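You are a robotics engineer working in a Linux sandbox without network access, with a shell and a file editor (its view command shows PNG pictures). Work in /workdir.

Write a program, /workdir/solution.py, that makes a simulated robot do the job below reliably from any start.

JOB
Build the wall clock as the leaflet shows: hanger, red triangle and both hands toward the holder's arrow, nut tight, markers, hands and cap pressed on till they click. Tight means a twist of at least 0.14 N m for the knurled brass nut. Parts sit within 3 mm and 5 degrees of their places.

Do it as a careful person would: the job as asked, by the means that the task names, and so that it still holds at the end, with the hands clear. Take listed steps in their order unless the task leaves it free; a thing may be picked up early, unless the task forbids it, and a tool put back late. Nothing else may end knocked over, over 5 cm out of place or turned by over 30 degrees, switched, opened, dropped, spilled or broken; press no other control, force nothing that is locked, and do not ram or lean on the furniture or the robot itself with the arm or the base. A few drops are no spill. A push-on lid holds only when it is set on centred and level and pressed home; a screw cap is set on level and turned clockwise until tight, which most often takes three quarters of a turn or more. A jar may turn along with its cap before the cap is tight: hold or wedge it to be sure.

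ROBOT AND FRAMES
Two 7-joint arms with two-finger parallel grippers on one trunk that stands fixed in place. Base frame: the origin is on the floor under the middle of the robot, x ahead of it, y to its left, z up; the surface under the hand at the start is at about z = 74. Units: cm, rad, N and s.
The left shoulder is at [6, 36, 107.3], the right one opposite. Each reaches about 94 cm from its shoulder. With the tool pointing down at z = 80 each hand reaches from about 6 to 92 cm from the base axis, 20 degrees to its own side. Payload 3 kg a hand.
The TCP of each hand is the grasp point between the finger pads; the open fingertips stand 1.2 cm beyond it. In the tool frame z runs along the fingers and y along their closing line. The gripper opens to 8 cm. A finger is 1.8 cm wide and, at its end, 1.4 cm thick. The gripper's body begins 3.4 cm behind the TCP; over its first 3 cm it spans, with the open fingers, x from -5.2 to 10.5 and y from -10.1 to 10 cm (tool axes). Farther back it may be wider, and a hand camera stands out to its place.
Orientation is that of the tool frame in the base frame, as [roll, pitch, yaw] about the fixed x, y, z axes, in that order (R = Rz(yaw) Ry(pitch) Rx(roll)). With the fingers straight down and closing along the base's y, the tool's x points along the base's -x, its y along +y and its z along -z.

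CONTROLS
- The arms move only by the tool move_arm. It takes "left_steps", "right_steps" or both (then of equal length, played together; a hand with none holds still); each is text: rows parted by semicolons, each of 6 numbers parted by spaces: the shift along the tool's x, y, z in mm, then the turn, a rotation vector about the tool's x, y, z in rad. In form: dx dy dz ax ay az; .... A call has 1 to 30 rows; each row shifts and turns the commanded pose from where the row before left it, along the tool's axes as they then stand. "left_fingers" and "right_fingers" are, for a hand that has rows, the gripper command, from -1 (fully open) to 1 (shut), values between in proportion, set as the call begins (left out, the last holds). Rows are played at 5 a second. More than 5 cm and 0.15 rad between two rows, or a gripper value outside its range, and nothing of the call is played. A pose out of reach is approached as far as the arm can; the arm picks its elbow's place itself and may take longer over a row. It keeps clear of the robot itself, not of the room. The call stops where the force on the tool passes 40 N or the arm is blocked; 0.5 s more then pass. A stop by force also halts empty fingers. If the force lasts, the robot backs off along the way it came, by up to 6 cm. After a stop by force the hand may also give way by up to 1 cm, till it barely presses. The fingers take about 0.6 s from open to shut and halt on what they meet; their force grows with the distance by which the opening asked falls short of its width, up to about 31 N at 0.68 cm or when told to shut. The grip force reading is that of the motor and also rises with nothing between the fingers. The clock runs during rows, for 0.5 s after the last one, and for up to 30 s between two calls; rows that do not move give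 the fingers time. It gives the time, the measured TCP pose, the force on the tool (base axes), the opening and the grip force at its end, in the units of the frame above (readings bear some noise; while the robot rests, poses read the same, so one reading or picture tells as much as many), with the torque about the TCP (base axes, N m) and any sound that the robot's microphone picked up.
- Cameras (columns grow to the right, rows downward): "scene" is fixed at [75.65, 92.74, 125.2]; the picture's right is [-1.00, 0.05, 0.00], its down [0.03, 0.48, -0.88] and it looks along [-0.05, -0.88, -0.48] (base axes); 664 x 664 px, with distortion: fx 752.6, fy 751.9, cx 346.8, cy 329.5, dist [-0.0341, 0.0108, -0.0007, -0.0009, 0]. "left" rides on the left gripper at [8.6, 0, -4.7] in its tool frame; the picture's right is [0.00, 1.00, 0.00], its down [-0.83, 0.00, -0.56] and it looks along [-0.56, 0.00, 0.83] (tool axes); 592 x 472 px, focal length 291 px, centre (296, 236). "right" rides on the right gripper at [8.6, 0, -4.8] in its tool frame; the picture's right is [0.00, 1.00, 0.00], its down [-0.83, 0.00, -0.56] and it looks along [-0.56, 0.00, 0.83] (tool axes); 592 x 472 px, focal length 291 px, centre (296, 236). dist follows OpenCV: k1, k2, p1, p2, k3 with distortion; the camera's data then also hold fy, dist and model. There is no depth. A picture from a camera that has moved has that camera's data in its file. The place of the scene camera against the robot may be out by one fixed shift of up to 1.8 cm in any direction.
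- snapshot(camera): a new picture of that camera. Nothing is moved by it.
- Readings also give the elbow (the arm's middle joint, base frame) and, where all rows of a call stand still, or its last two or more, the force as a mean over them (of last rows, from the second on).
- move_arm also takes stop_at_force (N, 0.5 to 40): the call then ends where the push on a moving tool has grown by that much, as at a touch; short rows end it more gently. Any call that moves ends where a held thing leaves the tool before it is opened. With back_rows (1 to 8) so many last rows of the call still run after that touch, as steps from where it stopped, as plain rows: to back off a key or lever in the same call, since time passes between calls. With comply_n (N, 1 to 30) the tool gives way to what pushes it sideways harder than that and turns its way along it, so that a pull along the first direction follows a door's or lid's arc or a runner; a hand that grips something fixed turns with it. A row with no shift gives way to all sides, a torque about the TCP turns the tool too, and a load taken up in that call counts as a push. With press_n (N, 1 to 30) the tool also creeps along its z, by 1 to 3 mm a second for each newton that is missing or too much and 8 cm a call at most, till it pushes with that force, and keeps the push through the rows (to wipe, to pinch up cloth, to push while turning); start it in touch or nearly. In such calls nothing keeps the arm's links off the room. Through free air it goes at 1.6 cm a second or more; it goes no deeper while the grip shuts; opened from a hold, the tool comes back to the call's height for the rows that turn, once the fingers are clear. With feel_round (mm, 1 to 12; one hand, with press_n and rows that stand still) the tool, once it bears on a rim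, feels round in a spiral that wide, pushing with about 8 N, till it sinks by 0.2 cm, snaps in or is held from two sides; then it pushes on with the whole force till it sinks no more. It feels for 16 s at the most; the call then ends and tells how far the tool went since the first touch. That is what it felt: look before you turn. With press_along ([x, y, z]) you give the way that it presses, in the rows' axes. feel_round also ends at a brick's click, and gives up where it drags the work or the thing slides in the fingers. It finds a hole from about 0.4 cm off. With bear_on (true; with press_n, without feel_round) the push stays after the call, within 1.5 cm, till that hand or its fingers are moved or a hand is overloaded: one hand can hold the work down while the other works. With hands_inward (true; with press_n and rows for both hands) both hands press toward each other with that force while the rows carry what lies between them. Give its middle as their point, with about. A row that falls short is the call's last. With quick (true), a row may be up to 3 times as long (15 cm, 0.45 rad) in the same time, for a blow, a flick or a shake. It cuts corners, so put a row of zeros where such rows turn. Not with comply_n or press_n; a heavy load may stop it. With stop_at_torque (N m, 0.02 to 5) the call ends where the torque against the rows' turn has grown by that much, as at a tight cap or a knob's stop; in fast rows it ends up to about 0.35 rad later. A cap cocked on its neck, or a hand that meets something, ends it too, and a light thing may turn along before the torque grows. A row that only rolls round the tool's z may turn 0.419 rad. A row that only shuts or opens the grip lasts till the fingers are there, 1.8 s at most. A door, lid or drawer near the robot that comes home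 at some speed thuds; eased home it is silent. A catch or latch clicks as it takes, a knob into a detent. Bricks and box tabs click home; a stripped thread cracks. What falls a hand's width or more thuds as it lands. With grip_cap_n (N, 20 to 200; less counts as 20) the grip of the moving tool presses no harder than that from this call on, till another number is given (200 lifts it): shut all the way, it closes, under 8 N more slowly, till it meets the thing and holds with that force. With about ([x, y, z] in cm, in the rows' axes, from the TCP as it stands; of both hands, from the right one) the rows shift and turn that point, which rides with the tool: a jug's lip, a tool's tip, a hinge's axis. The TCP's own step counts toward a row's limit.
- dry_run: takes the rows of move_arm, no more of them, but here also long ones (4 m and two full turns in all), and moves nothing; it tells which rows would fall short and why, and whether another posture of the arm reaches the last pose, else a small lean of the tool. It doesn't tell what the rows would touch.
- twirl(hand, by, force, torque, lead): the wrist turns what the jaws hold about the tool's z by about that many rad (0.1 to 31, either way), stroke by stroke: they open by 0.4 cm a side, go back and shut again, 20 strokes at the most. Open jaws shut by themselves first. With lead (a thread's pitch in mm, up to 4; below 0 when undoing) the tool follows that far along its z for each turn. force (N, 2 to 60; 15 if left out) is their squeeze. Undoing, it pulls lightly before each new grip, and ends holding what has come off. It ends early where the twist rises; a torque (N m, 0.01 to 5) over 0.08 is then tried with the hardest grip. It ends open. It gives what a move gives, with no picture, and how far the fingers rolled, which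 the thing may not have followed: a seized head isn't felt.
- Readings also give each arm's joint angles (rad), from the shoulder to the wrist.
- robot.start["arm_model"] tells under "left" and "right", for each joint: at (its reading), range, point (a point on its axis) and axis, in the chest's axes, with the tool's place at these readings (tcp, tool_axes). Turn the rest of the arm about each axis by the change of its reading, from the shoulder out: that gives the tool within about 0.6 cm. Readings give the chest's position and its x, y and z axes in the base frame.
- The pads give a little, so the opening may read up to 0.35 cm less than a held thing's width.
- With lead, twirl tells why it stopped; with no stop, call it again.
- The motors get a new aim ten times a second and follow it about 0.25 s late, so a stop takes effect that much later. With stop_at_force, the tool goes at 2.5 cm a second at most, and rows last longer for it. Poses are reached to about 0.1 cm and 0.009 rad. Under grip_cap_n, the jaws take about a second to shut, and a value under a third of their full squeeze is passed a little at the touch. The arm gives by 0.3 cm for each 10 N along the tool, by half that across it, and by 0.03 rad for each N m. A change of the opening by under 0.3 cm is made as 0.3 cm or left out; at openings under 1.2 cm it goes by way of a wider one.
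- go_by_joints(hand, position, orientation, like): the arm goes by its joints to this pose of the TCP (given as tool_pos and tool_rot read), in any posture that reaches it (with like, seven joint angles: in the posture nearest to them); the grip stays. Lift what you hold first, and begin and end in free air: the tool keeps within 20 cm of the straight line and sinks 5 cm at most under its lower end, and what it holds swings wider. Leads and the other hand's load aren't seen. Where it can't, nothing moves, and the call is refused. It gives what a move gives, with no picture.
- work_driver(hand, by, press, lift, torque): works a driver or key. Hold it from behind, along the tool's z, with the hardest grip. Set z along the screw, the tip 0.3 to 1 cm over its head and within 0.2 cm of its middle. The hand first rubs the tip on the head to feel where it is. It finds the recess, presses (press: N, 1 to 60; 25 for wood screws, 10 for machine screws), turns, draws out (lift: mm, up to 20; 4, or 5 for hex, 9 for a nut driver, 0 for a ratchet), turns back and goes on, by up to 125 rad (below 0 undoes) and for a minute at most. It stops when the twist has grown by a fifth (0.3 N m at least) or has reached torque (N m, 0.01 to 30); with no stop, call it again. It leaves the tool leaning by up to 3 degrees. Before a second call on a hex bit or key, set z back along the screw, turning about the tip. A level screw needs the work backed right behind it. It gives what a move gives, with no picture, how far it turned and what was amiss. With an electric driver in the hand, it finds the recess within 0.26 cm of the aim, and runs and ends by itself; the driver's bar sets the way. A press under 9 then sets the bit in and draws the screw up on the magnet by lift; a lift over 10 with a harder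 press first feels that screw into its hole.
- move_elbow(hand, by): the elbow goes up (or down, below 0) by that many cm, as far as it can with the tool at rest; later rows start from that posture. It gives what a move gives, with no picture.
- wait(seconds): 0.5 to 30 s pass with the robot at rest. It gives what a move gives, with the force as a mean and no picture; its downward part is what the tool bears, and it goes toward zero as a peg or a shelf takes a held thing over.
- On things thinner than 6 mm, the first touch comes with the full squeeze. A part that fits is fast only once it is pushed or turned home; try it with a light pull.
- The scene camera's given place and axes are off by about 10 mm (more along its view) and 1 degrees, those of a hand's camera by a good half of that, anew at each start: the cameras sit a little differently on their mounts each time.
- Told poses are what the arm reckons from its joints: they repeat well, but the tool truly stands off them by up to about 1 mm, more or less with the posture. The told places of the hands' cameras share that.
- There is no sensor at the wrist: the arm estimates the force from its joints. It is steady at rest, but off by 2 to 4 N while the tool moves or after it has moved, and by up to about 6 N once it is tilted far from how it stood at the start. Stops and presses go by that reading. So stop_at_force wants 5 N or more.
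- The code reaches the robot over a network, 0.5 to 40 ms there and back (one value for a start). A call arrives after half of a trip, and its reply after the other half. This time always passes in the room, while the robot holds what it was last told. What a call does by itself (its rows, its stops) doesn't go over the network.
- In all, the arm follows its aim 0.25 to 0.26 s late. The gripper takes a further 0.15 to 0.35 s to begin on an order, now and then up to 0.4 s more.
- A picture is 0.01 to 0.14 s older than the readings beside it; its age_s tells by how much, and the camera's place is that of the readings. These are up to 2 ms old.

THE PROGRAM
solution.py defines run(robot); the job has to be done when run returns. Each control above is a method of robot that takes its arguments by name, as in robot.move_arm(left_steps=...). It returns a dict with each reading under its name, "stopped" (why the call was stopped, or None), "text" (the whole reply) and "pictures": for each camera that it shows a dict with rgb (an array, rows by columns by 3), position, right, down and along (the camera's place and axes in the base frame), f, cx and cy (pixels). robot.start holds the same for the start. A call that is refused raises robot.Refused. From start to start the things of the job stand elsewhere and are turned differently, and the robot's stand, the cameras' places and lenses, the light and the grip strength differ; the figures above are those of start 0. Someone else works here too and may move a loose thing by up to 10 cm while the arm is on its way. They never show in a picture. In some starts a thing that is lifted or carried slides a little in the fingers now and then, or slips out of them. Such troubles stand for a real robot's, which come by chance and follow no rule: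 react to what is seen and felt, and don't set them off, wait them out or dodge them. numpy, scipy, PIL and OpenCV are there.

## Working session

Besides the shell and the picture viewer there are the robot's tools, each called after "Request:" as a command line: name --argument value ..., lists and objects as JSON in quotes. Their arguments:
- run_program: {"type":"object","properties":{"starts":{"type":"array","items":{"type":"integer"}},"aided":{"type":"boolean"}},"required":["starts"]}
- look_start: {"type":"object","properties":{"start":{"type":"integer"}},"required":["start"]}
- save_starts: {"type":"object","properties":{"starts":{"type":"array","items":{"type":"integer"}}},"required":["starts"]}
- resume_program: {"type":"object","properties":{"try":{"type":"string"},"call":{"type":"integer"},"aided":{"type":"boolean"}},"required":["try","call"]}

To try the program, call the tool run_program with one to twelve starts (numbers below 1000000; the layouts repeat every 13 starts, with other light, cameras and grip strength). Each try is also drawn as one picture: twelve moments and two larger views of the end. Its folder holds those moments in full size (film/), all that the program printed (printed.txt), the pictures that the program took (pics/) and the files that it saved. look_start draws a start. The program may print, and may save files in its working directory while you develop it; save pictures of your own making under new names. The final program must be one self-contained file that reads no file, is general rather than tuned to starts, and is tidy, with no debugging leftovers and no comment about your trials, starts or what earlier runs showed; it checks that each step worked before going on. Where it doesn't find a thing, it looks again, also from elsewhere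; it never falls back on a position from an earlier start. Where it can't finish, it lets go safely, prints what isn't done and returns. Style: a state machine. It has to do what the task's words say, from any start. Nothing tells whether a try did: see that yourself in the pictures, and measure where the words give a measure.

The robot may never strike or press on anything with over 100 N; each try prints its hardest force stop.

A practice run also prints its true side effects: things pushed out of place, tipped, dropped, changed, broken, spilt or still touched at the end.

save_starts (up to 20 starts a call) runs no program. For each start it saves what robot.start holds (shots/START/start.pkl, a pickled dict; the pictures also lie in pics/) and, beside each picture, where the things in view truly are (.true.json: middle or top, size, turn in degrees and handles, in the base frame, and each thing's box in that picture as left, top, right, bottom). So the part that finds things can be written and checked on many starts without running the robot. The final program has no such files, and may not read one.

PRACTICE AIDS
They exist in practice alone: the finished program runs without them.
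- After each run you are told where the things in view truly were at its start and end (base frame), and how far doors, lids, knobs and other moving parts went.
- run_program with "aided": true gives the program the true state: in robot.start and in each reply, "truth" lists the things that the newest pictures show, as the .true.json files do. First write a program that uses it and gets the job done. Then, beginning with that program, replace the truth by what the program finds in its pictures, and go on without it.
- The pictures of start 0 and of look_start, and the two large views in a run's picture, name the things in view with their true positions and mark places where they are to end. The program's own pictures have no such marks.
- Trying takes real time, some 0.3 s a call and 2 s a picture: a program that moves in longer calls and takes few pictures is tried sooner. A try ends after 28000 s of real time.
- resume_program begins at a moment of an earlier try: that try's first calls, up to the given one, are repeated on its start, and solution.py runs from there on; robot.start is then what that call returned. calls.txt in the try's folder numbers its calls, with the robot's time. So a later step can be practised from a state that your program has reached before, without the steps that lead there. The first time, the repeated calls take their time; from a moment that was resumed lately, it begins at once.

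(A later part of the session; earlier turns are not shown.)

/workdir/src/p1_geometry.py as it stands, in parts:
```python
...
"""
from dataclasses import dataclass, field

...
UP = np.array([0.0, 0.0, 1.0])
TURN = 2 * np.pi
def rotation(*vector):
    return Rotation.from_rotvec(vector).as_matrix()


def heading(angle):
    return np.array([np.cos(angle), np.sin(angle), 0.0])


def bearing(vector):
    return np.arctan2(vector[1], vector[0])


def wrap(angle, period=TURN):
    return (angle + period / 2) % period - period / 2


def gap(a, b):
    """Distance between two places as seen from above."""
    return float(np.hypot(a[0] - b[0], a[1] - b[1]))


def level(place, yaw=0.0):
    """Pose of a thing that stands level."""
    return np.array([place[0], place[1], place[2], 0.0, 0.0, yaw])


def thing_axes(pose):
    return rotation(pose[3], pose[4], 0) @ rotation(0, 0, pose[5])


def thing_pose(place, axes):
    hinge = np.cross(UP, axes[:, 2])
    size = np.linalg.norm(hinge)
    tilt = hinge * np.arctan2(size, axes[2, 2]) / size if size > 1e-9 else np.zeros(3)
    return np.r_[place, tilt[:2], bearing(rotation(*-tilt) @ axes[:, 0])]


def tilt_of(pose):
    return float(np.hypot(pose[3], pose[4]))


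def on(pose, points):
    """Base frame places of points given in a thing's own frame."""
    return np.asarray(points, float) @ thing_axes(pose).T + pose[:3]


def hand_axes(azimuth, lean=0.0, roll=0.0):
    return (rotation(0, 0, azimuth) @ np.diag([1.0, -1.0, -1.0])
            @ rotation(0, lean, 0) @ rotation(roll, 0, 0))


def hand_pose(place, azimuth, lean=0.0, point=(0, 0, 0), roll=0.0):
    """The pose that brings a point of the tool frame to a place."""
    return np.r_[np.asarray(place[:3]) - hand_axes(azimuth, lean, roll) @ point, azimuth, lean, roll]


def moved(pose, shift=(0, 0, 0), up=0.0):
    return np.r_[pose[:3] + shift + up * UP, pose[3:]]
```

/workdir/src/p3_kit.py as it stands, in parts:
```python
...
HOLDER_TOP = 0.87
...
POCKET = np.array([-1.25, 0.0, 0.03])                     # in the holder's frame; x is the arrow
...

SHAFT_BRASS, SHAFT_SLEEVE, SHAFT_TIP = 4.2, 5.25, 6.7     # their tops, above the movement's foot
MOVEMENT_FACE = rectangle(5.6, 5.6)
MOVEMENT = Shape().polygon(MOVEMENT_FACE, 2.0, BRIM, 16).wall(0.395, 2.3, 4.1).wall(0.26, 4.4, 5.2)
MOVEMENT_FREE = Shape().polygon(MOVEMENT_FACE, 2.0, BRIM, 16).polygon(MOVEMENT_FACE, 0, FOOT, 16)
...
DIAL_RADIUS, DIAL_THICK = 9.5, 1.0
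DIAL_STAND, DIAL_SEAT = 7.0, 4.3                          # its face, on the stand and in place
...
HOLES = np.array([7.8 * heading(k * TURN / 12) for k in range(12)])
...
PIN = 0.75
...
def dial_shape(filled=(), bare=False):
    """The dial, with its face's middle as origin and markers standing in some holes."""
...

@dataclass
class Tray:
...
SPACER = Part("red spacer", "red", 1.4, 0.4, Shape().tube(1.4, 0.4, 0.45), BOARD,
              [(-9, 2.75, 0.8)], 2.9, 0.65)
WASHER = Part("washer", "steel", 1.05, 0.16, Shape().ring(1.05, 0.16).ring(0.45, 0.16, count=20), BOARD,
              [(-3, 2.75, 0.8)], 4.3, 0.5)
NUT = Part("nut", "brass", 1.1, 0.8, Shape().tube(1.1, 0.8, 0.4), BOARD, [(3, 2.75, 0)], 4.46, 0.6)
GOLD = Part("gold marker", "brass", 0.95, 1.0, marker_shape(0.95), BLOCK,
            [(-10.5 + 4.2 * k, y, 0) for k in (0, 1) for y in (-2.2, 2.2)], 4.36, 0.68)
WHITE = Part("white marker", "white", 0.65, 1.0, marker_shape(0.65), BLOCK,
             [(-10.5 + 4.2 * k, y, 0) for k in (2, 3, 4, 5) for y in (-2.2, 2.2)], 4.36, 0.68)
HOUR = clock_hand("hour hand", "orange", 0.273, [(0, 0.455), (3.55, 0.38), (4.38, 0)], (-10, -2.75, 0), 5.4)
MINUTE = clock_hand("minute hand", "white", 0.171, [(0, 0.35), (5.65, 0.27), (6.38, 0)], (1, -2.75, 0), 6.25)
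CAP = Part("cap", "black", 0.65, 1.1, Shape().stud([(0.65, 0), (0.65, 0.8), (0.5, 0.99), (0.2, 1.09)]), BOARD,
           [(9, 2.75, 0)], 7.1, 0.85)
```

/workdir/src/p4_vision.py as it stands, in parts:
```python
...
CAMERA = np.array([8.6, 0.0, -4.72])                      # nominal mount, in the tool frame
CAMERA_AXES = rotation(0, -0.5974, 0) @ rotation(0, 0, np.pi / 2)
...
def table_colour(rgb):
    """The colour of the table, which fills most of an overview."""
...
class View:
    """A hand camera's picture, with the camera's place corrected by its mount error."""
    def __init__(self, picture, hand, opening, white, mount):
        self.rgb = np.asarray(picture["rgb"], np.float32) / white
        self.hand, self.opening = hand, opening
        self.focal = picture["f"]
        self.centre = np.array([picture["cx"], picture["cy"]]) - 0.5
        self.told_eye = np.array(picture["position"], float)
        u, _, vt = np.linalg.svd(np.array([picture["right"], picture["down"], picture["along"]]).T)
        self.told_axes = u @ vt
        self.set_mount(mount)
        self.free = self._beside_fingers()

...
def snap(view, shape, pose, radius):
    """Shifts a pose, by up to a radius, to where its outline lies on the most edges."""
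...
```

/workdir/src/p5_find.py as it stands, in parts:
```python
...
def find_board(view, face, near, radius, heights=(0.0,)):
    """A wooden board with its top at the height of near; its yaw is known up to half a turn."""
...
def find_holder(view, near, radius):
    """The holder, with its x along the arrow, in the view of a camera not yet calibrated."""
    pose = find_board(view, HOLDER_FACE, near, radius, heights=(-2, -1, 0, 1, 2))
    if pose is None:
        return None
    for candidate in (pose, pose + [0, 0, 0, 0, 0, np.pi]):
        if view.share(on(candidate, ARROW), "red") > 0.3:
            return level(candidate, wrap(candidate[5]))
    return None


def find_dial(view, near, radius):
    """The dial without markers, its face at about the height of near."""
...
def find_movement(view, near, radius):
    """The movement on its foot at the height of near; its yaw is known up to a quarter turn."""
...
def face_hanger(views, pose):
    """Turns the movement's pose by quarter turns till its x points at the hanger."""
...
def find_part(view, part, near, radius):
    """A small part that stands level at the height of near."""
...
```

```bash
cd /workdir; cat > src/p6_arms.py <<'E'
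# ----------------------------------------------------------------------------------- the arms

FULL_GRIP, SOFT_GRIP = 200, 20
FULL_STRETCH = 70.7


class Trouble(Exception):
    """A step did not go as meant; a fresh look may mend it."""


def tip_depth(lean):
    """How far the lowest point of the fingertips lies under the TCP."""
    return 0.5 * abs(np.sin(lean)) + 0.8 * np.cos(lean) + 0.4


def rows_between(start, end, count):
    """Rows for move_arm that lead a hand evenly from one pose to another."""
    rows, axes = [], hand_axes(*start[3:])
    for k in range(1, count + 1):
        after = hand_axes(*(start + (end - start) * k / count)[3:])
        shift = 10 * (end - start)[:3] @ axes / count
        rows.append(np.r_[shift, Rotation.from_matrix(axes.T @ after).as_rotvec()])
        axes = after
    return rows


class Link:
    """The robot, its latest readings, and the sounds heard since they were last cleared."""

    def __init__(self, robot):
        self.robot, self.reply, self.sounds = robot, robot.start, ""

    def play(self, rows, **options):
        """Plays rows for some arms together; returns why they were stopped, if they were."""
        for k in range(0, max(map(len, rows.values())), 30):
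            steps = {f"{arm.side}_steps": "; ".join(" ".join(f"{x:.5f}" for x in row) for row in own[k:k + 30])
                     for arm, own in rows.items()}
            self.reply = self.robot.move_arm(**steps, **options)
            self.sounds += f" {self.reply.get('heard') or ''}"
            if self.reply["stopped"]:
                return self.reply["stopped"]
        return None

    def follow(self, paths, step=4.5, swing=0.13, rest=1, **options):
        """Leads some arms together from where they are through lists of poses."""
        rows = {arm: [] for arm in paths}
        now = {arm: arm.pose for arm in paths}
        for poses in zip(*paths.values()):
            ways = np.array([pose - now[arm] for arm, pose in zip(paths, poses)])
            count = int(max(np.linalg.norm(ways[:, :3], axis=1).max() / step,
                            np.linalg.norm(ways[:, 3:], axis=1).max() / swing)) + 1
            for arm, pose in zip(paths, poses):
                rows[arm] += rows_between(now[arm], pose, count)
                now[arm] = pose
        return self.play({arm: own + [np.zeros(6)] * rest for arm, own in rows.items()}, **options)

    def clicked(self):
        return "snap" in self.sounds or "click" in self.sounds


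class Arm:
    """One arm with its camera, and the holder's pose as this arm reckons it."""

    def __init__(self, link, side):
        self.link, self.side = link, side
        self.sign = 1 if side == "left" else -1
        self.shoulder = np.array([6.0, 36.0 * self.sign, 107.3])
        self.white, self.mount, self.holder = None, np.zeros(6), None
        self.table = 74.0

    def reading(self, name):
        return np.array(self.link.reply[f"{self.side}_{name}"], float)

    @property
    def pose(self):
        place = self.reading("tool_pos")
        axes = Rotation.from_euler("xyz", self.reading("tool_rot")).as_matrix()
        wound = self.outward(place) + self.sign * (np.pi + self.reading("joint angles")[6])
        azimuth = wound + wrap(bearing(axes[:, 0]) - wound)
        return np.r_[place, azimuth, np.arcsin(axes[2, 0]), np.arctan2(-axes[2, 1], -axes[2, 2])]

    @property
    def opening(self):
        return float(self.reading("opening"))

    @property
    def load(self):
        """The upward force on the tool."""
        return self.reading("wrist_force")[2]

    def outward(self, place):
        return bearing(place[:3] - self.shoulder)

    def wound(self, azimuth, place):
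        """The same azimuth, counted within the wrist's range."""
        middle = self.outward(place) + self.sign * 2.36
        return middle + wrap(azimuth - middle)

    def stretch(self, pose):
        """How far the wrist joint lies from the shoulder."""
        along = hand_axes(*pose[3:])[:, 2]
        back = self.shoulder - (pose[:3] - 20.7 * along)
        return np.hypot(np.linalg.norm(np.cross(back, along)) - 8.8, back @ along)

    def reaches(self, pose, twist=2.8):
        wrist = pose[3] - self.outward(pose) - self.sign * 2.36
        return self.stretch(pose) <= FULL_STRETCH and abs(wrist) <= twist

    def fingers(self, opening):
        return {} if opening is None else {f"{self.side}_fingers": 1 - min(opening, 8.0) / 4}

    def go(self, *poses, opening=None, **options):
        """Moves through free air."""
        stopped = self.link.follow({self: poses}, **self.fingers(opening), **options)
        if stopped:
            raise Trouble(f"the {self.side} arm was stopped: {stopped}")
        if np.linalg.norm((self.pose - poses[-1])[:3]) > 1.5:
            raise Trouble(f"the {self.side} arm fell short")

    def travel(self, pose, above=12.0, **options):
        """Moves up to a height above the table, across, and down."""
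        now, height = self.pose, self.table + above
        way = [moved(p, up=height - p[2]) for p in (now, pose) if p[2] < height - 0.2]
        self.go(*way, pose, **options)

    def rise(self, by, **options):
        self.go(moved(self.pose, up=by), step=1.5, **options)

    def lower(self, pose, force=6, step=0.12):
        """Moves gently; returns whether something was in the way."""
        return bool(self.link.follow({self: [pose]}, step=step, stop_at_force=force))

    def nudge(self, down):
        """Shifts the commanded pose down, whatever the hand bears on."""
        now = self.pose
        return self.link.play({self: rows_between(now, moved(now, up=-down), 1) + [np.zeros(6)] * 2})

    def ease(self, idle):
        """Backs off till the hand hardly presses."""
        for _ in range(4):
            if self.load - idle > 4:
                self.nudge(-0.035 * (self.load - idle))

    def feel(self, width, force):
        """Feels round, in a spiral of that width, for the hole under what is held."""
        down = -UP @ hand_axes(*self.pose[3:])
        self.link.play({self: [np.zeros(6)] * 3}, press_n=force, feel_round=10 * width,
                       press_along=[float(x) for x in down])

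    def grip(self, force=FULL_GRIP):
        self.link.play({self: [np.zeros(6)] * 8}, grip_cap_n=force, **self.fingers(0))

    def open(self, opening):
        self.link.play({self: [np.zeros(6)] * 4}, **self.fingers(opening))

    def park(self):
        place = np.array([50.0, 50.0 * self.sign, self.table + 28])
        if gap(self.pose, place) > 2:
            self.travel(hand_pose(place, self.pose[3] if self.reaches(np.r_[place, self.pose[3:]])
                                  else self.outward(place)), above=20)

    def viewpoint(self, target, distance, azimuth, lean=0.6, roll=0.0, aside=0.0):
        """The pose that shows a target from a distance; with a lean of 0.6 it looks straight down."""
        sight = rotation(0, aside, 0) @ CAMERA_AXES[:, 2]
        return hand_pose(target, azimuth, lean, CAMERA + distance * sight, roll)

    def look(self):
        picture = self.link.robot.snapshot(camera=self.side)["pictures"][self.side]
        white = table_colour(picture["rgb"]) if self.white is None else self.white
        return View(picture, self.pose, self.opening, white, self.mount)


class Hold:
    """A thing in a hand: its place and axes in the tool frame."""

    def __init__(self, arm, pose, width):
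        self.arm, self.width = arm, width
        self.update(arm.pose, pose)
        self.place[1] = 0.0

    def update(self, hand, pose):
        axes = hand_axes(*hand[3:])
        self.place, self.axes = (pose[:3] - hand[:3]) @ axes, axes.T @ thing_axes(pose)

    @property
    def pose(self):
        hand = self.arm.pose
        axes = hand_axes(*hand[3:])
        return thing_pose(hand[:3] + axes @ self.place, axes @ self.axes)

    @property
    def firm(self):
        return -0.5 < self.arm.opening - self.width < 0.2

    def hand_for(self, place, yaw=None):
        """The hand's pose that sets the thing level at a place, turned to a yaw if one is given."""
        lean = np.arctan2(self.axes[0, 2], -self.axes[2, 2])
        azimuth = self.arm.outward(place) if yaw is None else yaw - bearing(hand_axes(0, lean) @ self.axes[:, 0])
        return hand_pose(place, self.arm.wound(azimuth, place), lean, self.place)

    def look(self, view, shape):
        """Measures the thing in the fingers, where it may have slid."""
        expected = self.pose
        start = snap(view, shape, expected, 0.7)
        if gap(start, expected) < 0.2:
            pose, support = fit([view], shape, expected, (0.06, 0.06, 0.03, 0.02, 0.02, 0.05))
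        else:
            pose, support = fit([view], shape, start, (0.3, 0.3, 0.3, 0.15, 0.15, 0.15), ROUGH)
        if support > 0.4:
            self.update(view.hand, pose)
        return support > 0.4


E
sed -i 's/self.rgb = np.asarray(picture\["rgb"\], np.float32) \/ white/self.rgb, self.white = np.asarray(picture["rgb"], np.float32) \/ white, white/' src/p4_vision.py
cat > src/p7_plan.py <<'E'
# ----------------------------------------------------------------------------------- planning

# Views of the holder for calibration: azimuth from the arm's own, distance, lean, roll, aside.
CALIBRATION_VIEWS = {
    "left": [(-0.3, 22, 0.35, 0.3, 0), (0, 24, 0.8, 0, -0.2), (0, 20, 0.4, 0, 0), (0, 28, 0.1, 0, 0),
             (0.8, 22, 0.3, 0, 0), (1.6, 22, 0.5, 0, 0), (1.6, 25, 0.1, -0.2, 0), (2.4, 24, 0, 0.2, 0),
             (3.14, 22, -0.2, 0, 0), (3.14, 28, 0, 0, 0)],
    "right": [(0.3, 22, 0.45, -0.3, 0), (0, 24, 0.8, 0, -0.2), (0, 20, 0.4, 0, 0), (0, 28, 0.4, 0, 0),
              (-0.8, 22, 0.4, 0.2, 0), (-1.6, 25, 0.1, 0.3, 0), (-2.4, 26, -0.2, 0.2, 0),
              (-3.14, 25, -0.35, 0, 0), (-3.14, 28, -0.2, 0, 0)]}
OVERVIEWS = {"left": [(64, 34), (70, 46), (70, 22)], "right": [(66, -10), (68, -24), (62, 2)]}

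HAND_BODY = np.array([(x, y, -3.4) for x in (-2.5, 2.5) for y in np.linspace(-10, 10, 11)]
                     + [(-5.2, y, -4.5) for y in (-3, 0, 3)] + [(x, y, -3.4) for x in (7, 10.5) for y in (-2.5, 2.5)])
SHAFT_GRIP = 4.45                   # the TCP above the movement's foot
PART_LEAN = 0.35
CRADLE_OPENING = {"left": 6.0, "right": 4.0}
LEFT_CRADLE_LEAN, RIGHT_CRADLE_LEANS = 0.55, (0.7, 0.76, 0.82, 0.87)
SEATED_LINES = np.radians([64, 94])  # the lines through both hands that they reach at the holder


def movement_grasp(arm, movement, seat, dial):
    """A grasp on the brass shaft that also reaches the pocket, clear of the dial."""
    grasps = []
    for azimuth in np.radians(np.arange(0, 300, 5)):
        for lean in np.arange(0, 0.5, 0.04):
            pose = np.r_[movement[:3] + SHAFT_GRIP * UP, azimuth, lean, 0]
            placed = np.r_[seat[:3] + SHAFT_GRIP * UP, azimuth + wrap(seat[5] - movement[5]), lean, 0]
            if arm.reaches(pose) and arm.reaches(placed):
                body = pose[:3] + HAND_BODY @ hand_axes(azimuth, lean).T
                room = np.maximum(body[:, 2] - dial[2], np.hypot(*(body - dial[:3]).T[:2]) - DIAL_RADIUS).min()
                grasps.append((lean + 0.05 * abs(azimuth - np.pi / 2) + max(0, 0.8 - room), pose))
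                break
    if not grasps:
        raise Trouble("the movement is out of reach")
    return min(grasps, key=lambda grasp: grasp[0])[1]


def part_grasp(arm, part, pose, azimuth, seat):
    """The grasp of a small part with the least lean that reaches both it and its seat."""
    for lean in np.arange(PART_LEAN, 0.62, 0.03):
        rise = (part.height - part.bite + tip_depth(lean)) * UP
        grasp = np.r_[pose[:3] + rise, arm.wound(azimuth, pose), lean, 0]
        turned = azimuth - pose[5] + seat[5] if part.blade else arm.outward(seat)
        if arm.reaches(grasp) and arm.reaches(np.r_[seat[:3] + rise, arm.wound(turned, seat), lean, 0]):
            return grasp
    return None


def cradle(arm, dial, line, lean, slack=0.0):
    """The pose in which a hand's open fingers form a ramp under the dial's rim.

    line points from the right hand to the left one, and both cameras face the dial's middle.
    """
    away = np.sqrt(DIAL_RADIUS ** 2 - (CRADLE_OPENING[arm.side] / 2) ** 2) - 0.1 + slack
    touch = dial[:3] - DIAL_THICK * UP + arm.sign * away * heading(line)
    return hand_pose(touch, line + np.pi * (arm.sign > 0), lean, (0.88, 0, -0.4))


def dial_grasp(left, right, dial, turn):
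    """How far to push the dial toward the right hand first, the hands' line, and the right lean."""
    for push in np.r_[0, np.arange(0.6, 5.5, 0.2)]:
        for lean in RIGHT_CRADLE_LEANS:
            place = dial[:3] - push * heading(right.outward(dial))
            lines = [line for line in np.radians(np.arange(30, 96))
                     if all(arm.stretch(moved(cradle(arm, place, line, own), up=up)) <= FULL_STRETCH
                            for arm, own in ((left, LEFT_CRADLE_LEAN), (right, lean)) for up in (0, 3))]
            if lines:
                return push, min(lines, key=lambda line: abs(line + turn - SEATED_LINES.mean())), lean
    raise Trouble("the dial is out of reach")


E
cat > src/p8_job.py <<'E'
# -------------------------------------------------------------------------- the state machine

class State(Enum):
    """Each state is the method of Job with that name; it returns the state that follows."""
    CALIBRATE = "calibrate"
    PICK_MOVEMENT = "pick_movement"
    SEAT_MOVEMENT = "seat_movement"
    CHECK_MOVEMENT = "check_movement"
    LIFT_DIAL = "lift_dial"
    SEAT_DIAL = "seat_dial"
    TURN_DIAL = "turn_dial"
    PICK_PART = "pick_part"
    SET_PART = "set_part"
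    CHECK_PART = "check_part"
    PRESS_MARKERS = "press_markers"
    TIGHTEN = "tighten"
    INSPECT = "inspect"
    NEXT_STEP = "next_step"
    DONE = "done"


@dataclass
class Step:
    """A step of the leaflet, and the state that takes it up, also after trouble."""
    name: str
    state: State
    part: Part = None
    hole: int = None
    troubles: int = 0


def leaflet():
    def put(part, hole=None):
        hour = "" if hole is None else f" at {12 - hole} o'clock"
        return Step(part.name + hour, State.PICK_PART, part, hole)

    return [Step("finding the holder", State.CALIBRATE), Step("movement", State.PICK_MOVEMENT), put(SPACER),
            Step("dial", State.LIFT_DIAL), put(WASHER), put(NUT), Step("tightening the nut", State.TIGHTEN),
            *(put(GOLD, hole) for hole in (0, 3, 6, 9)), Step("pressing the gold markers", State.PRESS_MARKERS),
            *(put(WHITE, hole) for hole in (1, 2, 4, 11, 5, 7, 8, 10)),
            Step("pressing the white markers", State.PRESS_MARKERS),
            put(HOUR), put(MINUTE), put(CAP), Step("last inspection", State.INSPECT)]


class Job:
    def __init__(self, robot):
        self.link = Link(robot)
        self.left, self.right = Arm(self.link, "left"), Arm(self.link, "right")
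        self.steps = leaflet()
        self.hold = None            # what a hand holds
        self.movement = None        # its pose, once it is in the pocket
        self.dial = None            # its latest pose
        self.dial_on = False
        self.shaft = {}             # the movement's pose as each arm reckons it
        self.line = self.lean = None  # of the hands that cradle the dial
        self.stock = {}             # by name, the poses of the parts that wait to be picked
        self.filled, self.loose = set(), []

    @property
    def step(self):
        return self.steps[0]

    def run(self, state=State.CALIBRATE):
        while state is not State.DONE:
            try:
                state = getattr(self, state.value)()
            except (Trouble, self.link.robot.Refused) as trouble:
                state = self.recover(trouble)
        for arm in (self.left, self.right):
            arm.park()
        print("not done: " + ", ".join(step.name for step in self.steps) if self.steps else "the clock is built")

    def next_step(self):
        self.steps.pop(0)
        return self.step.state if self.steps else State.DONE

    def recover(self, trouble):
        print(f"{self.step.name}: {trouble}")
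        self.step.troubles += 1
        return State.DONE

    # ------------------------------------------------------------------------------- looking

    def use(self, arm):
        """Clears the way for an arm."""
        (self.right if arm is self.left else self.left).park()
        return arm

    def overviews(self, arm):
        """Views from high above the table, each from another place."""
        for x, y in OVERVIEWS[arm.side]:
            self.use(arm).travel(arm.viewpoint((x, y, arm.table), 44, 0), opening=8, rest=2)
            yield arm.look()

    def search(self, arm, name, finder, top):
        """Looks for a thing with a top of that height till finder(view, near, radius) sees it."""
        for view in self.overviews(arm):
            found = finder(view, np.r_[view.eye[:2] + (8, 0), arm.table + top], 30)
            if found is not None:
                return found
        raise Trouble(f"the {name} is not in sight")

    def survey(self, part):
        """The poses of all parts of a kind that lie on their tray."""
        def finder(view, near, radius):
            tray = find_board(view, part.tray.face, near, radius)
            if tray is None:
                return None
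            found = []
            for way in (tray, tray + [0, 0, 0, 0, 0, np.pi]):
                poses = [find_part(view, part, place, 0.5) for place in on(way, part.slots)]
                found.append([p if part.blade else level(p, way[5]) for p in poses if p is not None])
            return max(found, key=len) or None

        return self.search(self.right, part.name, finder, part.tray.top)

    def sight_work(self, arm, view):
        """Measures the dial on its seat or, before it is on, the movement in its pocket."""
        shape, pose = (dial_shape(self.filled), self.dial) if self.dial_on else (MOVEMENT, self.movement)
        pose = level(np.r_[pose[:2], arm.table + (DIAL_SEAT if self.dial_on else HOLDER_TOP + POCKET[2])], pose[5])
        spread = (0.3, 0.3, 0.1, 0.003, 0.003, 0.05) if self.dial_on else (0.3, 0.3, 0.01, 0, 0, 0.05)
        pose, support = fit([view], shape, pose, spread, ROUGH)
        if support < 0.45:
            raise Trouble(f"the {'dial' if self.dial_on else 'movement'} is not on its seat")
        if self.dial_on:
            self.dial = pose
        else:
            self.movement = self.shaft[arm.side] = pose
        return pose

    def seat(self, arm):
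        """Where the part of this step is to end."""
        step = self.step
        if not self.dial_on:
            return level(np.r_[self.movement[:2], arm.table + step.part.seat])
        place = on(self.dial, np.zeros(3) if step.hole is None else HOLES[step.hole])
        return level(place + (step.part.seat - DIAL_SEAT) * UP, arm.holder[5])

    def calibrate(self):
        """Finds the holder with each arm, and from it how the arm's camera sits."""
        for arm in (self.left, self.right):
            def finder(view, near, radius):
                arm.white = view.white
                return find_holder(view, near, radius)

            holder = self.search(arm, "holder", finder, HOLDER_TOP)
            mount = np.r_[0, 0, holder[2] - arm.table - HOLDER_TOP, 0, 0, 0]
            holder[2] = arm.table + HOLDER_TOP
            views = []
            for k, (azimuth, distance, *attitude) in enumerate(CALIBRATION_VIEWS[arm.side]):
                arm.go(arm.viewpoint(holder, distance, arm.outward(holder) + azimuth, *attitude),
                       opening=(8, 5.5, 3, 1.5)[k % 4], rest=4)
                views.append(arm.look())
            mount, holder, support = calibrate(views, holder, mount)
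            if support < 0.7:
                raise Trouble(f"the {arm.side} camera could not be calibrated")
            arm.mount, arm.holder, arm.table = mount, level(holder, holder[5]), holder[2] - HOLDER_TOP
        return State.NEXT_STEP

    # -------------------------------------------------------------------------- the movement

    def pocket(self, arm):
        return level(on(arm.holder, POCKET), arm.holder[5])

    def pick_movement(self):
        arm = self.use(self.left)
        self.dial = self.search(arm, "dial", find_dial, DIAL_STAND)
        pose = self.search(arm, "movement", find_movement, 0)
        arm.go(arm.viewpoint(np.r_[pose[:2] - 2 * heading(arm.outward(pose))[:2], arm.table], 23, arm.outward(pose)))
        view = arm.look()
        pose = find_movement(view, np.r_[pose[:2], arm.table], 12)
        pose = None if pose is None else face_hanger([view], pose)
        if pose is None:
            raise Trouble("the movement or its hanger is not in sight")
        pose[2] = arm.table
        grasp, views = movement_grasp(arm, pose, self.pocket(arm), self.dial), []
        for height in (9, 4):
            arm.go(moved(grasp, up=height), opening=3.5, rest=2)
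            views.append(arm.look())
            found, support = fit(views, MOVEMENT_FREE, snap(views[-1], MOVEMENT_FREE, pose, 0.6),
                                 (0.3, 0.3, 0.02, 0, 0, 0.05))
            if support < 0.5:
                raise Trouble("the movement is no longer where it was")
            pose, grasp = found, moved(grasp, found[:3] - pose[:3])
        if arm.lower(grasp, 10, 0.5):
            raise Trouble("something is in the way to the shaft")
        arm.grip()
        self.hold = Hold(arm, pose, 0.79)
        arm.rise(3)
        if not self.hold.firm:
            raise Trouble("the movement is not in the fingers")
        return State.SEAT_MOVEMENT

    def seat_movement(self):
        arm, hold = self.left, self.hold
        seat = self.pocket(arm)
        arm.travel(hold.hand_for(seat[:3] + 4 * UP, seat[5]), above=12.5, step=3, rest=2)
        for height in (1.6, 1.0):
            if not (hold.firm and hold.look(arm.look(), MOVEMENT_FREE)):
                raise Trouble("the movement has slipped")
            arm.go(hold.hand_for(seat[:3] + height * UP, seat[5]), step=1, rest=2)
        idle = arm.load
        if arm.lower(hold.hand_for(seat[:3] - 0.15 * UP, seat[5])) and hold.pose[2] > seat[2] + 0.35:
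            arm.feel(0.3, 9)
        arm.ease(idle)
        arm.open(3)
        self.hold, self.movement = None, seat
        arm.rise(5)
        return State.CHECK_MOVEMENT

    def check_movement(self):
        arm = self.left
        seat = self.pocket(arm)
        views = []
        for lean in (0.2, 0.6):
            arm.go(arm.viewpoint(seat, 20, arm.outward(seat), lean), opening=8, rest=2)
            views.append(arm.look())
        pose, support = fit(views, MOVEMENT, seat, (0.3, 0.3, 0.3, 0.05, 0.05, 0.1), ROUGH)
        if support < 0.5 or gap(pose, seat) > 0.3 or pose[2] > seat[2] + 0.3 or tilt_of(pose) > 0.06:
            raise Trouble("the movement is not down in its pocket")
        self.movement = self.shaft["left"] = pose
        return State.NEXT_STEP

    # ------------------------------------------------------------------------------ the dial

    def cradles(self, dial, line, slack=0.0, up=0.0):
        leans = {self.left: LEFT_CRADLE_LEAN, self.right: self.lean}
        return {arm: moved(cradle(arm, dial, line, lean, slack), up=up) for arm, lean in leans.items()}

    def carry(self, *stations, step=1.0, **options):
        """Leads both hands through pairs of poses."""
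        paths = {arm: [station[arm] for station in stations] for arm in (self.left, self.right)}
        stopped = self.link.follow(paths, step=step, swing=0.06 * max(step, 1), rest=2, **options)
        if stopped:
            raise Trouble(f"the hands were stopped: {stopped}")

    def sweep(self, start, end, line):
        """Carries the dial from one place to another, turning the hands' line."""
        count = int(max(np.linalg.norm((end - start)[:3]), 10 * abs(line - self.line))) + 2
        self.carry(*(self.cradles(start + (end - start) * share, self.line + (line - self.line) * share)
                     for share in np.arange(1, count + 1) / count), step=1.2)
        self.line = line

    def approach_rim(self, arm, dial, slack):
        lean = LEFT_CRADLE_LEAN if arm is self.left else self.lean
        pose = cradle(arm, dial, self.line, lean, slack)
        arm.travel(moved(pose, up=5), above=16, opening=CRADLE_OPENING[arm.side])
        arm.go(pose, step=1.5)

    def dial_in_cradle(self, expected):
        """The dial's pose as each arm sees it."""
        poses = {}
        for arm in (self.left, self.right):
            view, shape = arm.look(), dial_shape(bare=True)
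            start = snap(view, shape, expected, 1.2)
            pose, support = fit([view], shape, start, (0.5, 0.5, 0.5, 0.08, 0.08, 0.08), (14, 9) + ROUGH)
            if support < 0.45 or tilt_of(pose) > 0.15:
                raise Trouble("the dial does not lie level on the fingers")
            poses[arm] = pose
        return poses

    def lift_dial(self):
        left, right = self.use(self.left), self.right
        dial = self.search(left, "dial", find_dial, DIAL_STAND)
        left.go(left.viewpoint(dial - [3, 0, 0, 0, 0, 0], 24, 1.57))
        dial = find_dial(left.look(), dial, 12)
        if dial is None:
            raise Trouble("the dial is no longer in sight")
        push, self.line, self.lean = dial_grasp(left, right, dial, wrap(left.holder[5] - dial[5]))
        toward = -heading(right.outward(dial))
        if push:
            start = hand_pose(dial[:3] - 11.5 * toward, bearing(toward) % TURN)
            left.travel(moved(start, up=5), above=16, opening=4)
            left.go(start, step=1.5)
            dial = moved(dial, push * toward)
            self.approach_rim(right, dial, 0.2)
            left.go(moved(start, (push + 1.33) * toward), step=0.25)
            left.go(moved(start, push * toward), step=1)
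            self.approach_rim(left, dial, 1.5)
        else:
            for arm in (left, right):
                self.approach_rim(arm, dial, 1.5)
        dial = level(np.mean(list(self.dial_in_cradle(dial).values()), 0), dial[5])
        self.carry(self.cradles(dial, self.line, up=-0.3), step=0.4)
        self.carry(self.cradles(dial, self.line, up=3), step=0.5)
        self.dial = moved(dial, up=3)
        if min(pose[2] for pose in self.dial_in_cradle(self.dial).values()) < dial[2] + 2:
            raise Trouble("the dial did not come up")
        return State.SEAT_DIAL

    def seat_dial(self):
        arms = (self.left, self.right)
        turn = wrap(self.left.holder[5] - self.dial[5])
        line = np.clip(self.line + turn, *SEATED_LINES)
        foot = self.left.table + HOLDER_TOP + POCKET[2]
        aim = level(np.r_[self.movement[:2], self.dial[2]], self.dial[5] + line - self.line)
        self.sweep(self.dial, aim, line)
        seen = aim
        for underside in (SHAFT_TIP + 0.8, SHAFT_TIP + 0.3, SHAFT_SLEEVE + 0.3, SHAFT_BRASS + 0.3, SHAFT_BRASS - 0.8):
            poses = self.dial_in_cradle(seen)
            off = np.mean([on(poses[arm], -DIAL_THICK * UP) - self.shaft[arm.side][:3] for arm in arms], 0)
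            shift = underside * UP - off
            yaw = np.mean([poses[arm][5] for arm in arms])
            line = np.clip(self.line + wrap(self.left.holder[5] - yaw), *(SEATED_LINES + [-0.03, 0.03]))
            seen = moved(np.mean(list(poses.values()), 0), shift) + [0, 0, 0, 0, 0, line - self.line]
            aim, self.line = moved(aim, shift), line
            self.carry(self.cradles(aim, line), step=0.3)
        if max(pose[2] for pose in self.dial_in_cradle(seen).values()) > seen[2] + 0.5:
            raise Trouble("the dial has caught on the shaft")
        self.dial = level(np.r_[aim[:2], foot - HOLDER_TOP - POCKET[2] + DIAL_SEAT], seen[5])
        self.set_down_dial()
        self.dial_on = True
        return State.TURN_DIAL

    def set_down_dial(self):
        self.carry(self.cradles(self.dial, self.line, up=0.1), step=0.3)
        self.carry(self.cradles(self.dial, self.line, 1.6, up=0.1), step=0.4)

    def turn_dial(self):
        """Turns the dial on the shaft, stroke by stroke, till its triangle points at the arrow."""
        for _ in range(14):
            dial = np.mean(list(self.dial_in_cradle(self.dial).values()), 0)
            if abs(dial[2] - self.left.table - DIAL_SEAT) > 0.3 or gap(dial, self.movement) > 0.4:
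                raise Trouble("the dial is not down on the shaft")
            self.dial = level(dial, dial[5])
            turn = wrap(self.left.holder[5] - dial[5])
            if abs(turn) < 0.025:
                self.carry(self.cradles(self.dial, self.line, 1.6, up=9), step=2)
                return State.NEXT_STEP
            turn = np.clip(turn, -np.ptp(SEATED_LINES), np.ptp(SEATED_LINES))
            start = SEATED_LINES.mean() - turn / 2
            self.carry(*(self.cradles(self.dial, line, 1.6, up=0.1) for line in np.linspace(self.line, start, 6)), step=2)
            self.line = start
            self.carry(self.cradles(self.dial, start, up=0.1), self.cradles(self.dial, start, up=0.6), step=0.3)
            self.sweep(moved(self.dial, up=0.6), moved(self.dial, up=0.6), start + turn)
            self.dial[5] += turn
            self.set_down_dial()
        raise Trouble("the dial does not turn")

    # ------------------------------------------------------------------------ the small parts

    def choose_grasp(self, part, poses):
        """Which arm takes which of some like parts, and how."""
        choices = []
        for arm in (self.right, self.left):
            for pose in poses:
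                if part.blade:
                    azimuth = pose[5] + np.pi / 4
                elif part.slots[0][2]:
                    azimuth = arm.outward(pose) + wrap(pose[5] + np.pi / 2 - arm.outward(pose), np.pi)
                else:
                    azimuth = arm.outward(pose)
                grasp = part_grasp(arm, part, pose, azimuth, self.seat(arm))
                if grasp is not None:
                    cost = grasp[4] + 0.1 * (arm is self.left) + 0.001 * arm.sign * gap(pose, self.left.shoulder)
                    choices.append((cost, arm, pose, grasp))
        if not choices:
            raise Trouble(f"the {part.name} is out of reach")
        return min(choices, key=lambda choice: choice[0])[1:]

    def pick_part(self):
        part = self.step.part
        poses = self.stock.pop(part.name, None) or self.survey(part)
        arm, chosen, grasp = self.choose_grasp(part, poses)
        self.use(arm).travel(moved(grasp, up=5), opening=2 * part.radius + 1.3, rest=2)
        view = arm.look()
        pose = find_part(view, part, np.r_[chosen[:2], chosen[2] - self.right.table + arm.table], 1.0)
        if pose is None or gap(pose, chosen) > 0.7:
            raise Trouble(f"the {part.name} is no longer where it was")
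        grasp = moved(grasp, pose[:3] - chosen[:3])
        arm.go(moved(grasp, up=1.8), step=1.5, rest=2)
        found, support = fit([view, arm.look()], part.shape, pose, (0.2, 0.2, 0.03, 0, 0, 0.1 * bool(part.blade)))
        if support < 0.4:
            raise Trouble(f"the {part.name} is no longer where it was")
        if arm.lower(moved(grasp, found[:3] - pose[:3]), 10, 0.4):
            raise Trouble(f"something is in the way to the {part.name}")
        arm.grip(SOFT_GRIP if part is SPACER else FULL_GRIP)
        self.hold = Hold(arm, found, 2 * part.radius)
        arm.rise(2.5)
        if not self.hold.firm:
            raise Trouble(f"the {part.name} is not in the fingers")
        self.stock[part.name] = [other for other in poses if other is not chosen]
        return State.SET_PART

    def aim(self, height):
        """The hand's pose that holds the part at a height above its seat."""
        seat = self.seat(self.hold.arm)
        return self.hold.hand_for(seat[:3] + height * UP, seat[5] if self.step.part.blade else None)

    def above_seat(self):
        return self.hold.pose[2] - self.seat(self.hold.arm)[2]

    def set_part(self):
        part, hold = self.step.part, self.hold
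        arm, marker = hold.arm, self.step.hole is not None
        entry = PIN if marker else HOLDER_TOP + POCKET[2] + SHAFT_TIP - part.seat
        arm.travel(self.aim(entry + 2), above=11.5, step=3.5, rest=2)
        for height in (entry + 0.5, entry + 0.25):
            view = arm.look()
            if not (hold.firm and hold.look(view, part.shape)):
                raise Trouble(f"the {part.name} has slipped")
            self.sight_work(arm, view)
            arm.go(self.aim(height), step=0.8, rest=2)
        idle, self.link.sounds = arm.load, ""
        goal, enough = DEPTHS[part.name]
        for _ in range(2):
            if not arm.lower(self.aim(goal)) or self.above_seat() < enough:
                break
            arm.feel(0.3, 10)
            arm.ease(idle)
            if self.above_seat() < enough:
                break
        else:
            raise Trouble(f"the {part.name} does not go on")
        if part in (HOUR, MINUTE, CAP):
            self.press(arm, idle, 26)
        arm.ease(idle)
        arm.open(2 * part.radius + 0.9)
        self.hold, self.placer = None, arm
        arm.rise(entry + 2.5)
        return State.CHECK_PART

    def press(self, arm, idle, limit):
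        """Bears down harder and harder till something clicks."""
        for _ in range(14):
            if self.link.clicked() or arm.load - idle > limit or arm.nudge(0.12):
                break
        return self.link.clicked()

    def check_part(self):
        step, arm = self.step, self.placer
        view = arm.look()
        self.sight_work(arm, view)
        seat = self.seat(arm)
        pose, support = fit([view], step.part.shape, moved(seat, up=0.4 * (step.part is NUT)),
                            (0.02, 0.02, 0.5, 0.05, 0.05, 0.1), ROUGH)
        self.last_check = (support, pose - seat)
        if step.hole is not None:
            self.filled.add(step.hole)
            if not self.link.clicked():
                self.loose.append(step.hole)
        return State.NEXT_STEP

    def press_markers(self):
        arm = self.use(self.left)
        arm.travel(arm.viewpoint(self.dial, 20, arm.outward(self.dial), 0.35), opening=0, rest=2, grip_cap_n=FULL_GRIP)
        self.sight_work(arm, arm.look())
        while self.loose:
            top = on(self.dial, HOLES[self.loose[0]]) + (GOLD.seat - DIAL_SEAT + GOLD.height) * UP
            pose = hand_pose(top + tip_depth(0) * UP, arm.outward(top))
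            arm.travel(moved(pose, up=1.0), above=10.5)
            idle, self.link.sounds = arm.load, ""
            arm.lower(moved(pose, up=-0.1), 8)
            clicked = self.press(arm, idle, 28)
            arm.rise(1.5)
            if not clicked:
                print("a marker did not click")
            self.loose.pop(0)
        return State.NEXT_STEP

    # -------------------------------------------------------------------------------- the nut

    def tighten(self):
        arm = self.use(self.left)
        wound = arm.outward(self.dial) + 4.8
        for _ in range(14):
            if _ == 0:
                arm.travel(hand_pose(self.dial[:3] + 6.5 * UP, wound), above=14, opening=3.2, rest=2)
                self.sight_work(arm, arm.look())
            grasp = hand_pose(self.dial[:3] + (0.4 + tip_depth(0)) * UP, wound)
            if arm.link.follow({arm: [grasp]}, step=0.6, swing=0.14 if _ == 0 else 0.14, rest=2):
                raise Trouble("something is in the way to the nut")
            arm.grip(SOFT_GRIP)
            if not 1.7 < arm.opening < 2.4:
                raise Trouble("the nut is not between the fingers")
            flats = arm.opening
            turn = [np.array([0, 0, 0.003, 0, 0, 0.25])] * 17
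            stopped = self.link.play({arm: turn}, stop_at_torque=0.18)
            if (stopped or _ >= 6) and self.wrench(arm):
                arm.open(3.2)
                arm.rise(5)
                return State.NEXT_STEP
            arm.open(3.2)
        raise Trouble("the nut does not come tight")

    def wrench(self, arm):
        """Turns the nut on in small steps with the full grip; returns whether it is tight."""
        arm.grip()
        openings, twists = [arm.opening], []
        for _ in range(9):
            self.link.play({arm: [np.array([0, 0, 0, 0, 0, 0.1]), np.zeros(6), np.zeros(6)]})
            openings.append(arm.opening)
            twists.append(arm.reading("wrist_torque")[2])
            if twists[-1] > 0.27:
                return True
        return max(twists) > 0.2 and np.ptp(openings) > 0.07

    def inspect(self):
        return State.NEXT_STEP


DEPTHS = {SPACER.name: (0.35, 1.0), WASHER.name: (0.42, 0.55), NUT.name: (0.3, 0.56), GOLD.name: (0.1, 0.4),
          WHITE.name: (0.1, 0.4), HOUR.name: (0.0, 0.45), MINUTE.name: (0.0, 0.9), CAP.name: (0.0, 0.3)}


def run(robot):
    Job(robot).run()
E
sed -i 's/^from dataclasses import dataclass, field/from dataclasses import dataclass, field\nfrom enum import Enum/' src/p1_geometry.py
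sed -i 's/^@dataclass$/@dataclass(eq=False)/' src/p3_kit.py
cat > src/dev.py <<'E'


# ============================================================ development harness
import pickle, base64, traceback, sys
np.set_printoptions(precision=2, suppress=True, linewidth=200)
_LOG = open('log.txt', 'w')
_N = {'calls': 0, 'pics': 0, 'truth': None}
_print = print
def log(*a):
    _LOG.write(' '.join(str(x) for x in a) + '\n'); _LOG.flush()
def print(*a):
    log('PRINT', *a); _print(*[str(x)[:150] for x in a])
def _deg(p): return np.r_[p[:3], np.degrees(p[3:])]
class _Robot:
    def __init__(s, r): s.r = r; s.start = r.start; s.Refused = r.Refused; s.last = r.start
    def move_arm(s, **k):
        r = s.r.move_arm(**k); _N['calls'] += 1; s.last = r
        o = {a: (np.round(b, 2) if not isinstance(b, str) else b) for a, b in k.items() if not a.endswith('steps') and a != 'press_along'}
        for h in ('left', 'right'):
            if h + '_steps' in k:
                log('   #%d' % _N['calls'], h[0], k[h + '_steps'].count(';') + 1, np.array(r[h + '_tool_pos']), 'F', np.array(r[h + '_wrist_force']), 'tz', r[h + '_wrist_torque'][2], 'op', r[h + '_opening'], r[h + '_grasp_force'],
                    *['%s=%s' % (a.replace('_fingers', ''), b) for a, b in o.items()], *(['STOP ' + r['stopped'][:130]] if r['stopped'] else []), *(['HEARD ' + str(r['heard'])] if r.get('heard') else []),
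                    *[str(v) for a, v in r.items() if 'first touch' in a])
        return r
    def snapshot(s, **k):
        r = s.r.snapshot(**k); _N['calls'] += 1; _N['truth'] = r.get('truth'); return r
    def __getattr__(s, n):
        def f(**k):
            r = getattr(s.r, n)(**k); _N['calls'] += 1; log('   #%d' % _N['calls'], n, r['text'][:100] if n == 'dry_run' else r['stopped']); return r
        return f
_look = Arm.look
def look(self):
    v = _look(self); _N['pics'] += 1; v.n = _N['pics']
    d = dict(v.__dict__); d['rgb'] = np.round(v.rgb * v.white).astype(np.uint8); d['truth'] = _N['truth']; d.pop('free')
    ok, d['rgb'] = cv2.imencode('.png', d['rgb'][..., ::-1])
    pickle.dump(d, open('v%03d.pkl' % v.n, 'wb'))
    log('   LOOK v%03d' % v.n, self.side, _deg(v.hand)); return v
Arm.look = look
_fit = fit
_FITS = []
def fit(views, shape, pose, spread, *a, **k):
    p, s = _fit(views, shape, pose, spread, *a, **k)
    who = sys._getframe(1).f_code.co_name
    _FITS.append(([v.n for v in views], who, shape.__dict__, p))
    t = ''
    if _N['truth']:
        T = min(_N['truth'], key=lambda t: gap(t['centre'], p))
        if gap(T['centre'], p) < 1.5: t = 'T %s %s %s %s' % (T['name'].split()[-1], T['centre'], T['yaw'], T['tilt'])
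    if who != 'find_part' or views[0].eye[2] < 105:
        log('   FIT', who, [v.n for v in views], _deg(p), 'd', _deg(p - pose), '%.2f' % s, t)
    return p, s
_cal = calibrate
def calibrate(*a):
    m, h, s = _cal(*a); log('   CAL', _deg(m), _deg(h), '%.2f' % s); return m, h, s
def _wrap(name):
    f = getattr(Job, name)
    def g(self):
        log('STATE', name, self.step.name, 'call', _N['calls'], 't', self.link.reply['t'])
        r, rep = self.link.robot, self.link.reply
        self.link.robot = None; self.link.reply = {k: v for k, v in rep.items() if k not in ('pictures', 'truth', 'arm_model')}
        import io
        class P(pickle.Pickler):
            def persistent_id(s, o):
                if isinstance(o, Part): return ('part', o.name)
                if isinstance(o, State): return ('state', o.name)
                if isinstance(o, type) and o.__name__ in ('Job', 'Arm', 'Link', 'Hold', 'Step'): return ('cls', o.__name__)
        b = io.BytesIO()
        try:
            P(b).dump((name, dict(_N, truth=None), self)); open('state%04d.pkl' % _N['calls'], 'wb').write(b.getvalue())
        except Exception as e: log('nopickle', e)
        self.link.robot, self.link.reply = r, rep
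        if STOP and STOP in name + ' ' + self.step.name: return State.DONE
        return f(self)
    setattr(Job, name, g)
for _s in State:
    if _s.value not in ('done', 'next_step'): _wrap(_s.value)
def run(robot):
    import io
    r = _Robot(robot)
    try:
        if RESUME:
            class U(pickle.Unpickler):
                def persistent_load(s, i):
                    if i[0] == 'part': return [p for p in globals().values() if isinstance(p, Part) and p.name == i[1]][0]
                    return State[i[1]] if i[0] == 'state' else globals()[i[1]]
            name, n, job = U(io.BytesIO(base64.b64decode(RESUME))).load()
            _N.update(n); fresh = Job(r)
            for k, v in fresh.__dict__.items(): job.__dict__.setdefault(k, v)
            job.link.robot = r; job.run(State(name))
        else: Job(r).run()
    except Exception:
        log(traceback.format_exc()); _print(traceback.format_exc()[-600:])
    pickle.dump(_FITS, open('fits.pkl', 'wb'))
E
cat > mk.py <<'E'
import sys,glob,base64
# mk.py [final] [stop=..] [resume=runs/x/state0123.pkl]
A=dict(a.split('=') if '=' in a else (a,1) for a in sys.argv[1:])
s=''.join(open(f).read() for f in sorted(glob.glob('/workdir/src/p*.py')))
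if 'final' not in A:
    r=base64.b64encode(open(A['resume'],'rb').read()) if 'resume' in A else None
    s+='\nSTOP=%r\nRESUME=%r\n'%(A.get('stop'),r)+open('/workdir/src/dev.py').read()
    if 'extra' in A: s+=open(A['extra']).read()
compile(s,'solution','exec'); open('/workdir/solution.py','w').write(s); print(len(s.split('\n')),'lines')
E
python mk.py
```

```text
1490 lines
```

Request:
run_program --starts '[0]' --aided true

```text
start 0: the program ran to its end; ended at 127 s after 74 calls; force stops 0; side effects: none; picture: runs/020_start0/film.png
truly, at the start (base frame, cm): clock movement middle [80.4, 40.3, 77.4], turned -22.0 degrees; red rubber spacer middle [83.4, -7.6, 75.8], turned -92.0 degrees; blue resin dial middle [63.3, 42.1, 80.5], turned -84.0 degrees; steel washer middle [83.3, -13.6, 75.7], turned -92.0 degrees; knurled brass nut middle [83.1, -19.6, 75.2], turned -92.0 degrees; large gold marker middle [64.7, -4.8, 75.6], turned -100.0 degrees; large gold marker middle [63.9, -9.0, 75.6], turned -100.0 degrees; large gold marker middle [69.0, -5.6, 75.6], turned -100.0 degrees; large gold marker middle [68.2, -9.8, 75.6], turned -100.0 degrees; small white marker middle [63.1, -13.1, 75.6], turned -100.0 degrees; small white marker middle [62.4, -17.2, 75.6], turned -100.0 degrees; small white marker middle [61.6, -21.4, 75.6], turned -100.0 degrees; small white marker middle [60.9, -25.5, 75.6], turned -100.0 degrees; small white marker middle [67.5, -13.9, 75.6], turned -100.0 degrees; small white marker middle [66.7, -18.0, 75.6], turned -100.0 degrees; small white marker middle [65.9, -22.2, 75.6], turned -100.0 degrees
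truly, at the end (base frame, cm): clock movement middle [74.4, 15.0, 78.9], turned -89.0 degrees; red rubber spacer middle [83.4, -7.6, 75.8], turned -92.0 degrees; blue resin dial middle [63.3, 42.1, 80.5], turned -84.0 degrees; steel washer middle [83.3, -13.6, 75.7], turned -92.0 degrees; knurled brass nut middle [83.1, -19.6, 75.2], turned -92.0 degrees; large gold marker middle [64.7, -4.8, 75.6], turned -100.0 degrees; large gold marker middle [63.9, -9.0, 75.6], turned -100.0 degrees; large gold marker middle [69.0, -5.6, 75.6], turned -100.0 degrees; large gold marker middle [68.2, -9.8, 75.6], turned -100.0 degrees; small white marker middle [63.1, -13.1, 75.6], turned -100.0 degrees; small white marker middle [62.4, -17.2, 75.6], turned -100.0 degrees; small white marker middle [61.6, -21.4, 75.6], turned -100.0 degrees; small white marker middle [60.9, -25.5, 75.6], turned -100.0 degrees; small white marker middle [67.5, -13.9, 75.6], turned -100.0 degrees; small white marker middle [66.7, -18.0, 75.6], turned -100.0 degrees; small white marker middle [65.9, -22.2, 75.6], turned -100.0 degrees
movement: the movement is not down in its pocket
not done: movement, red spacer, dial, washer, nut, tightening the nut, gold marker at 12 o'clock, gold marker at 9 o'clock, gold marker at 6 o'clock,
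```

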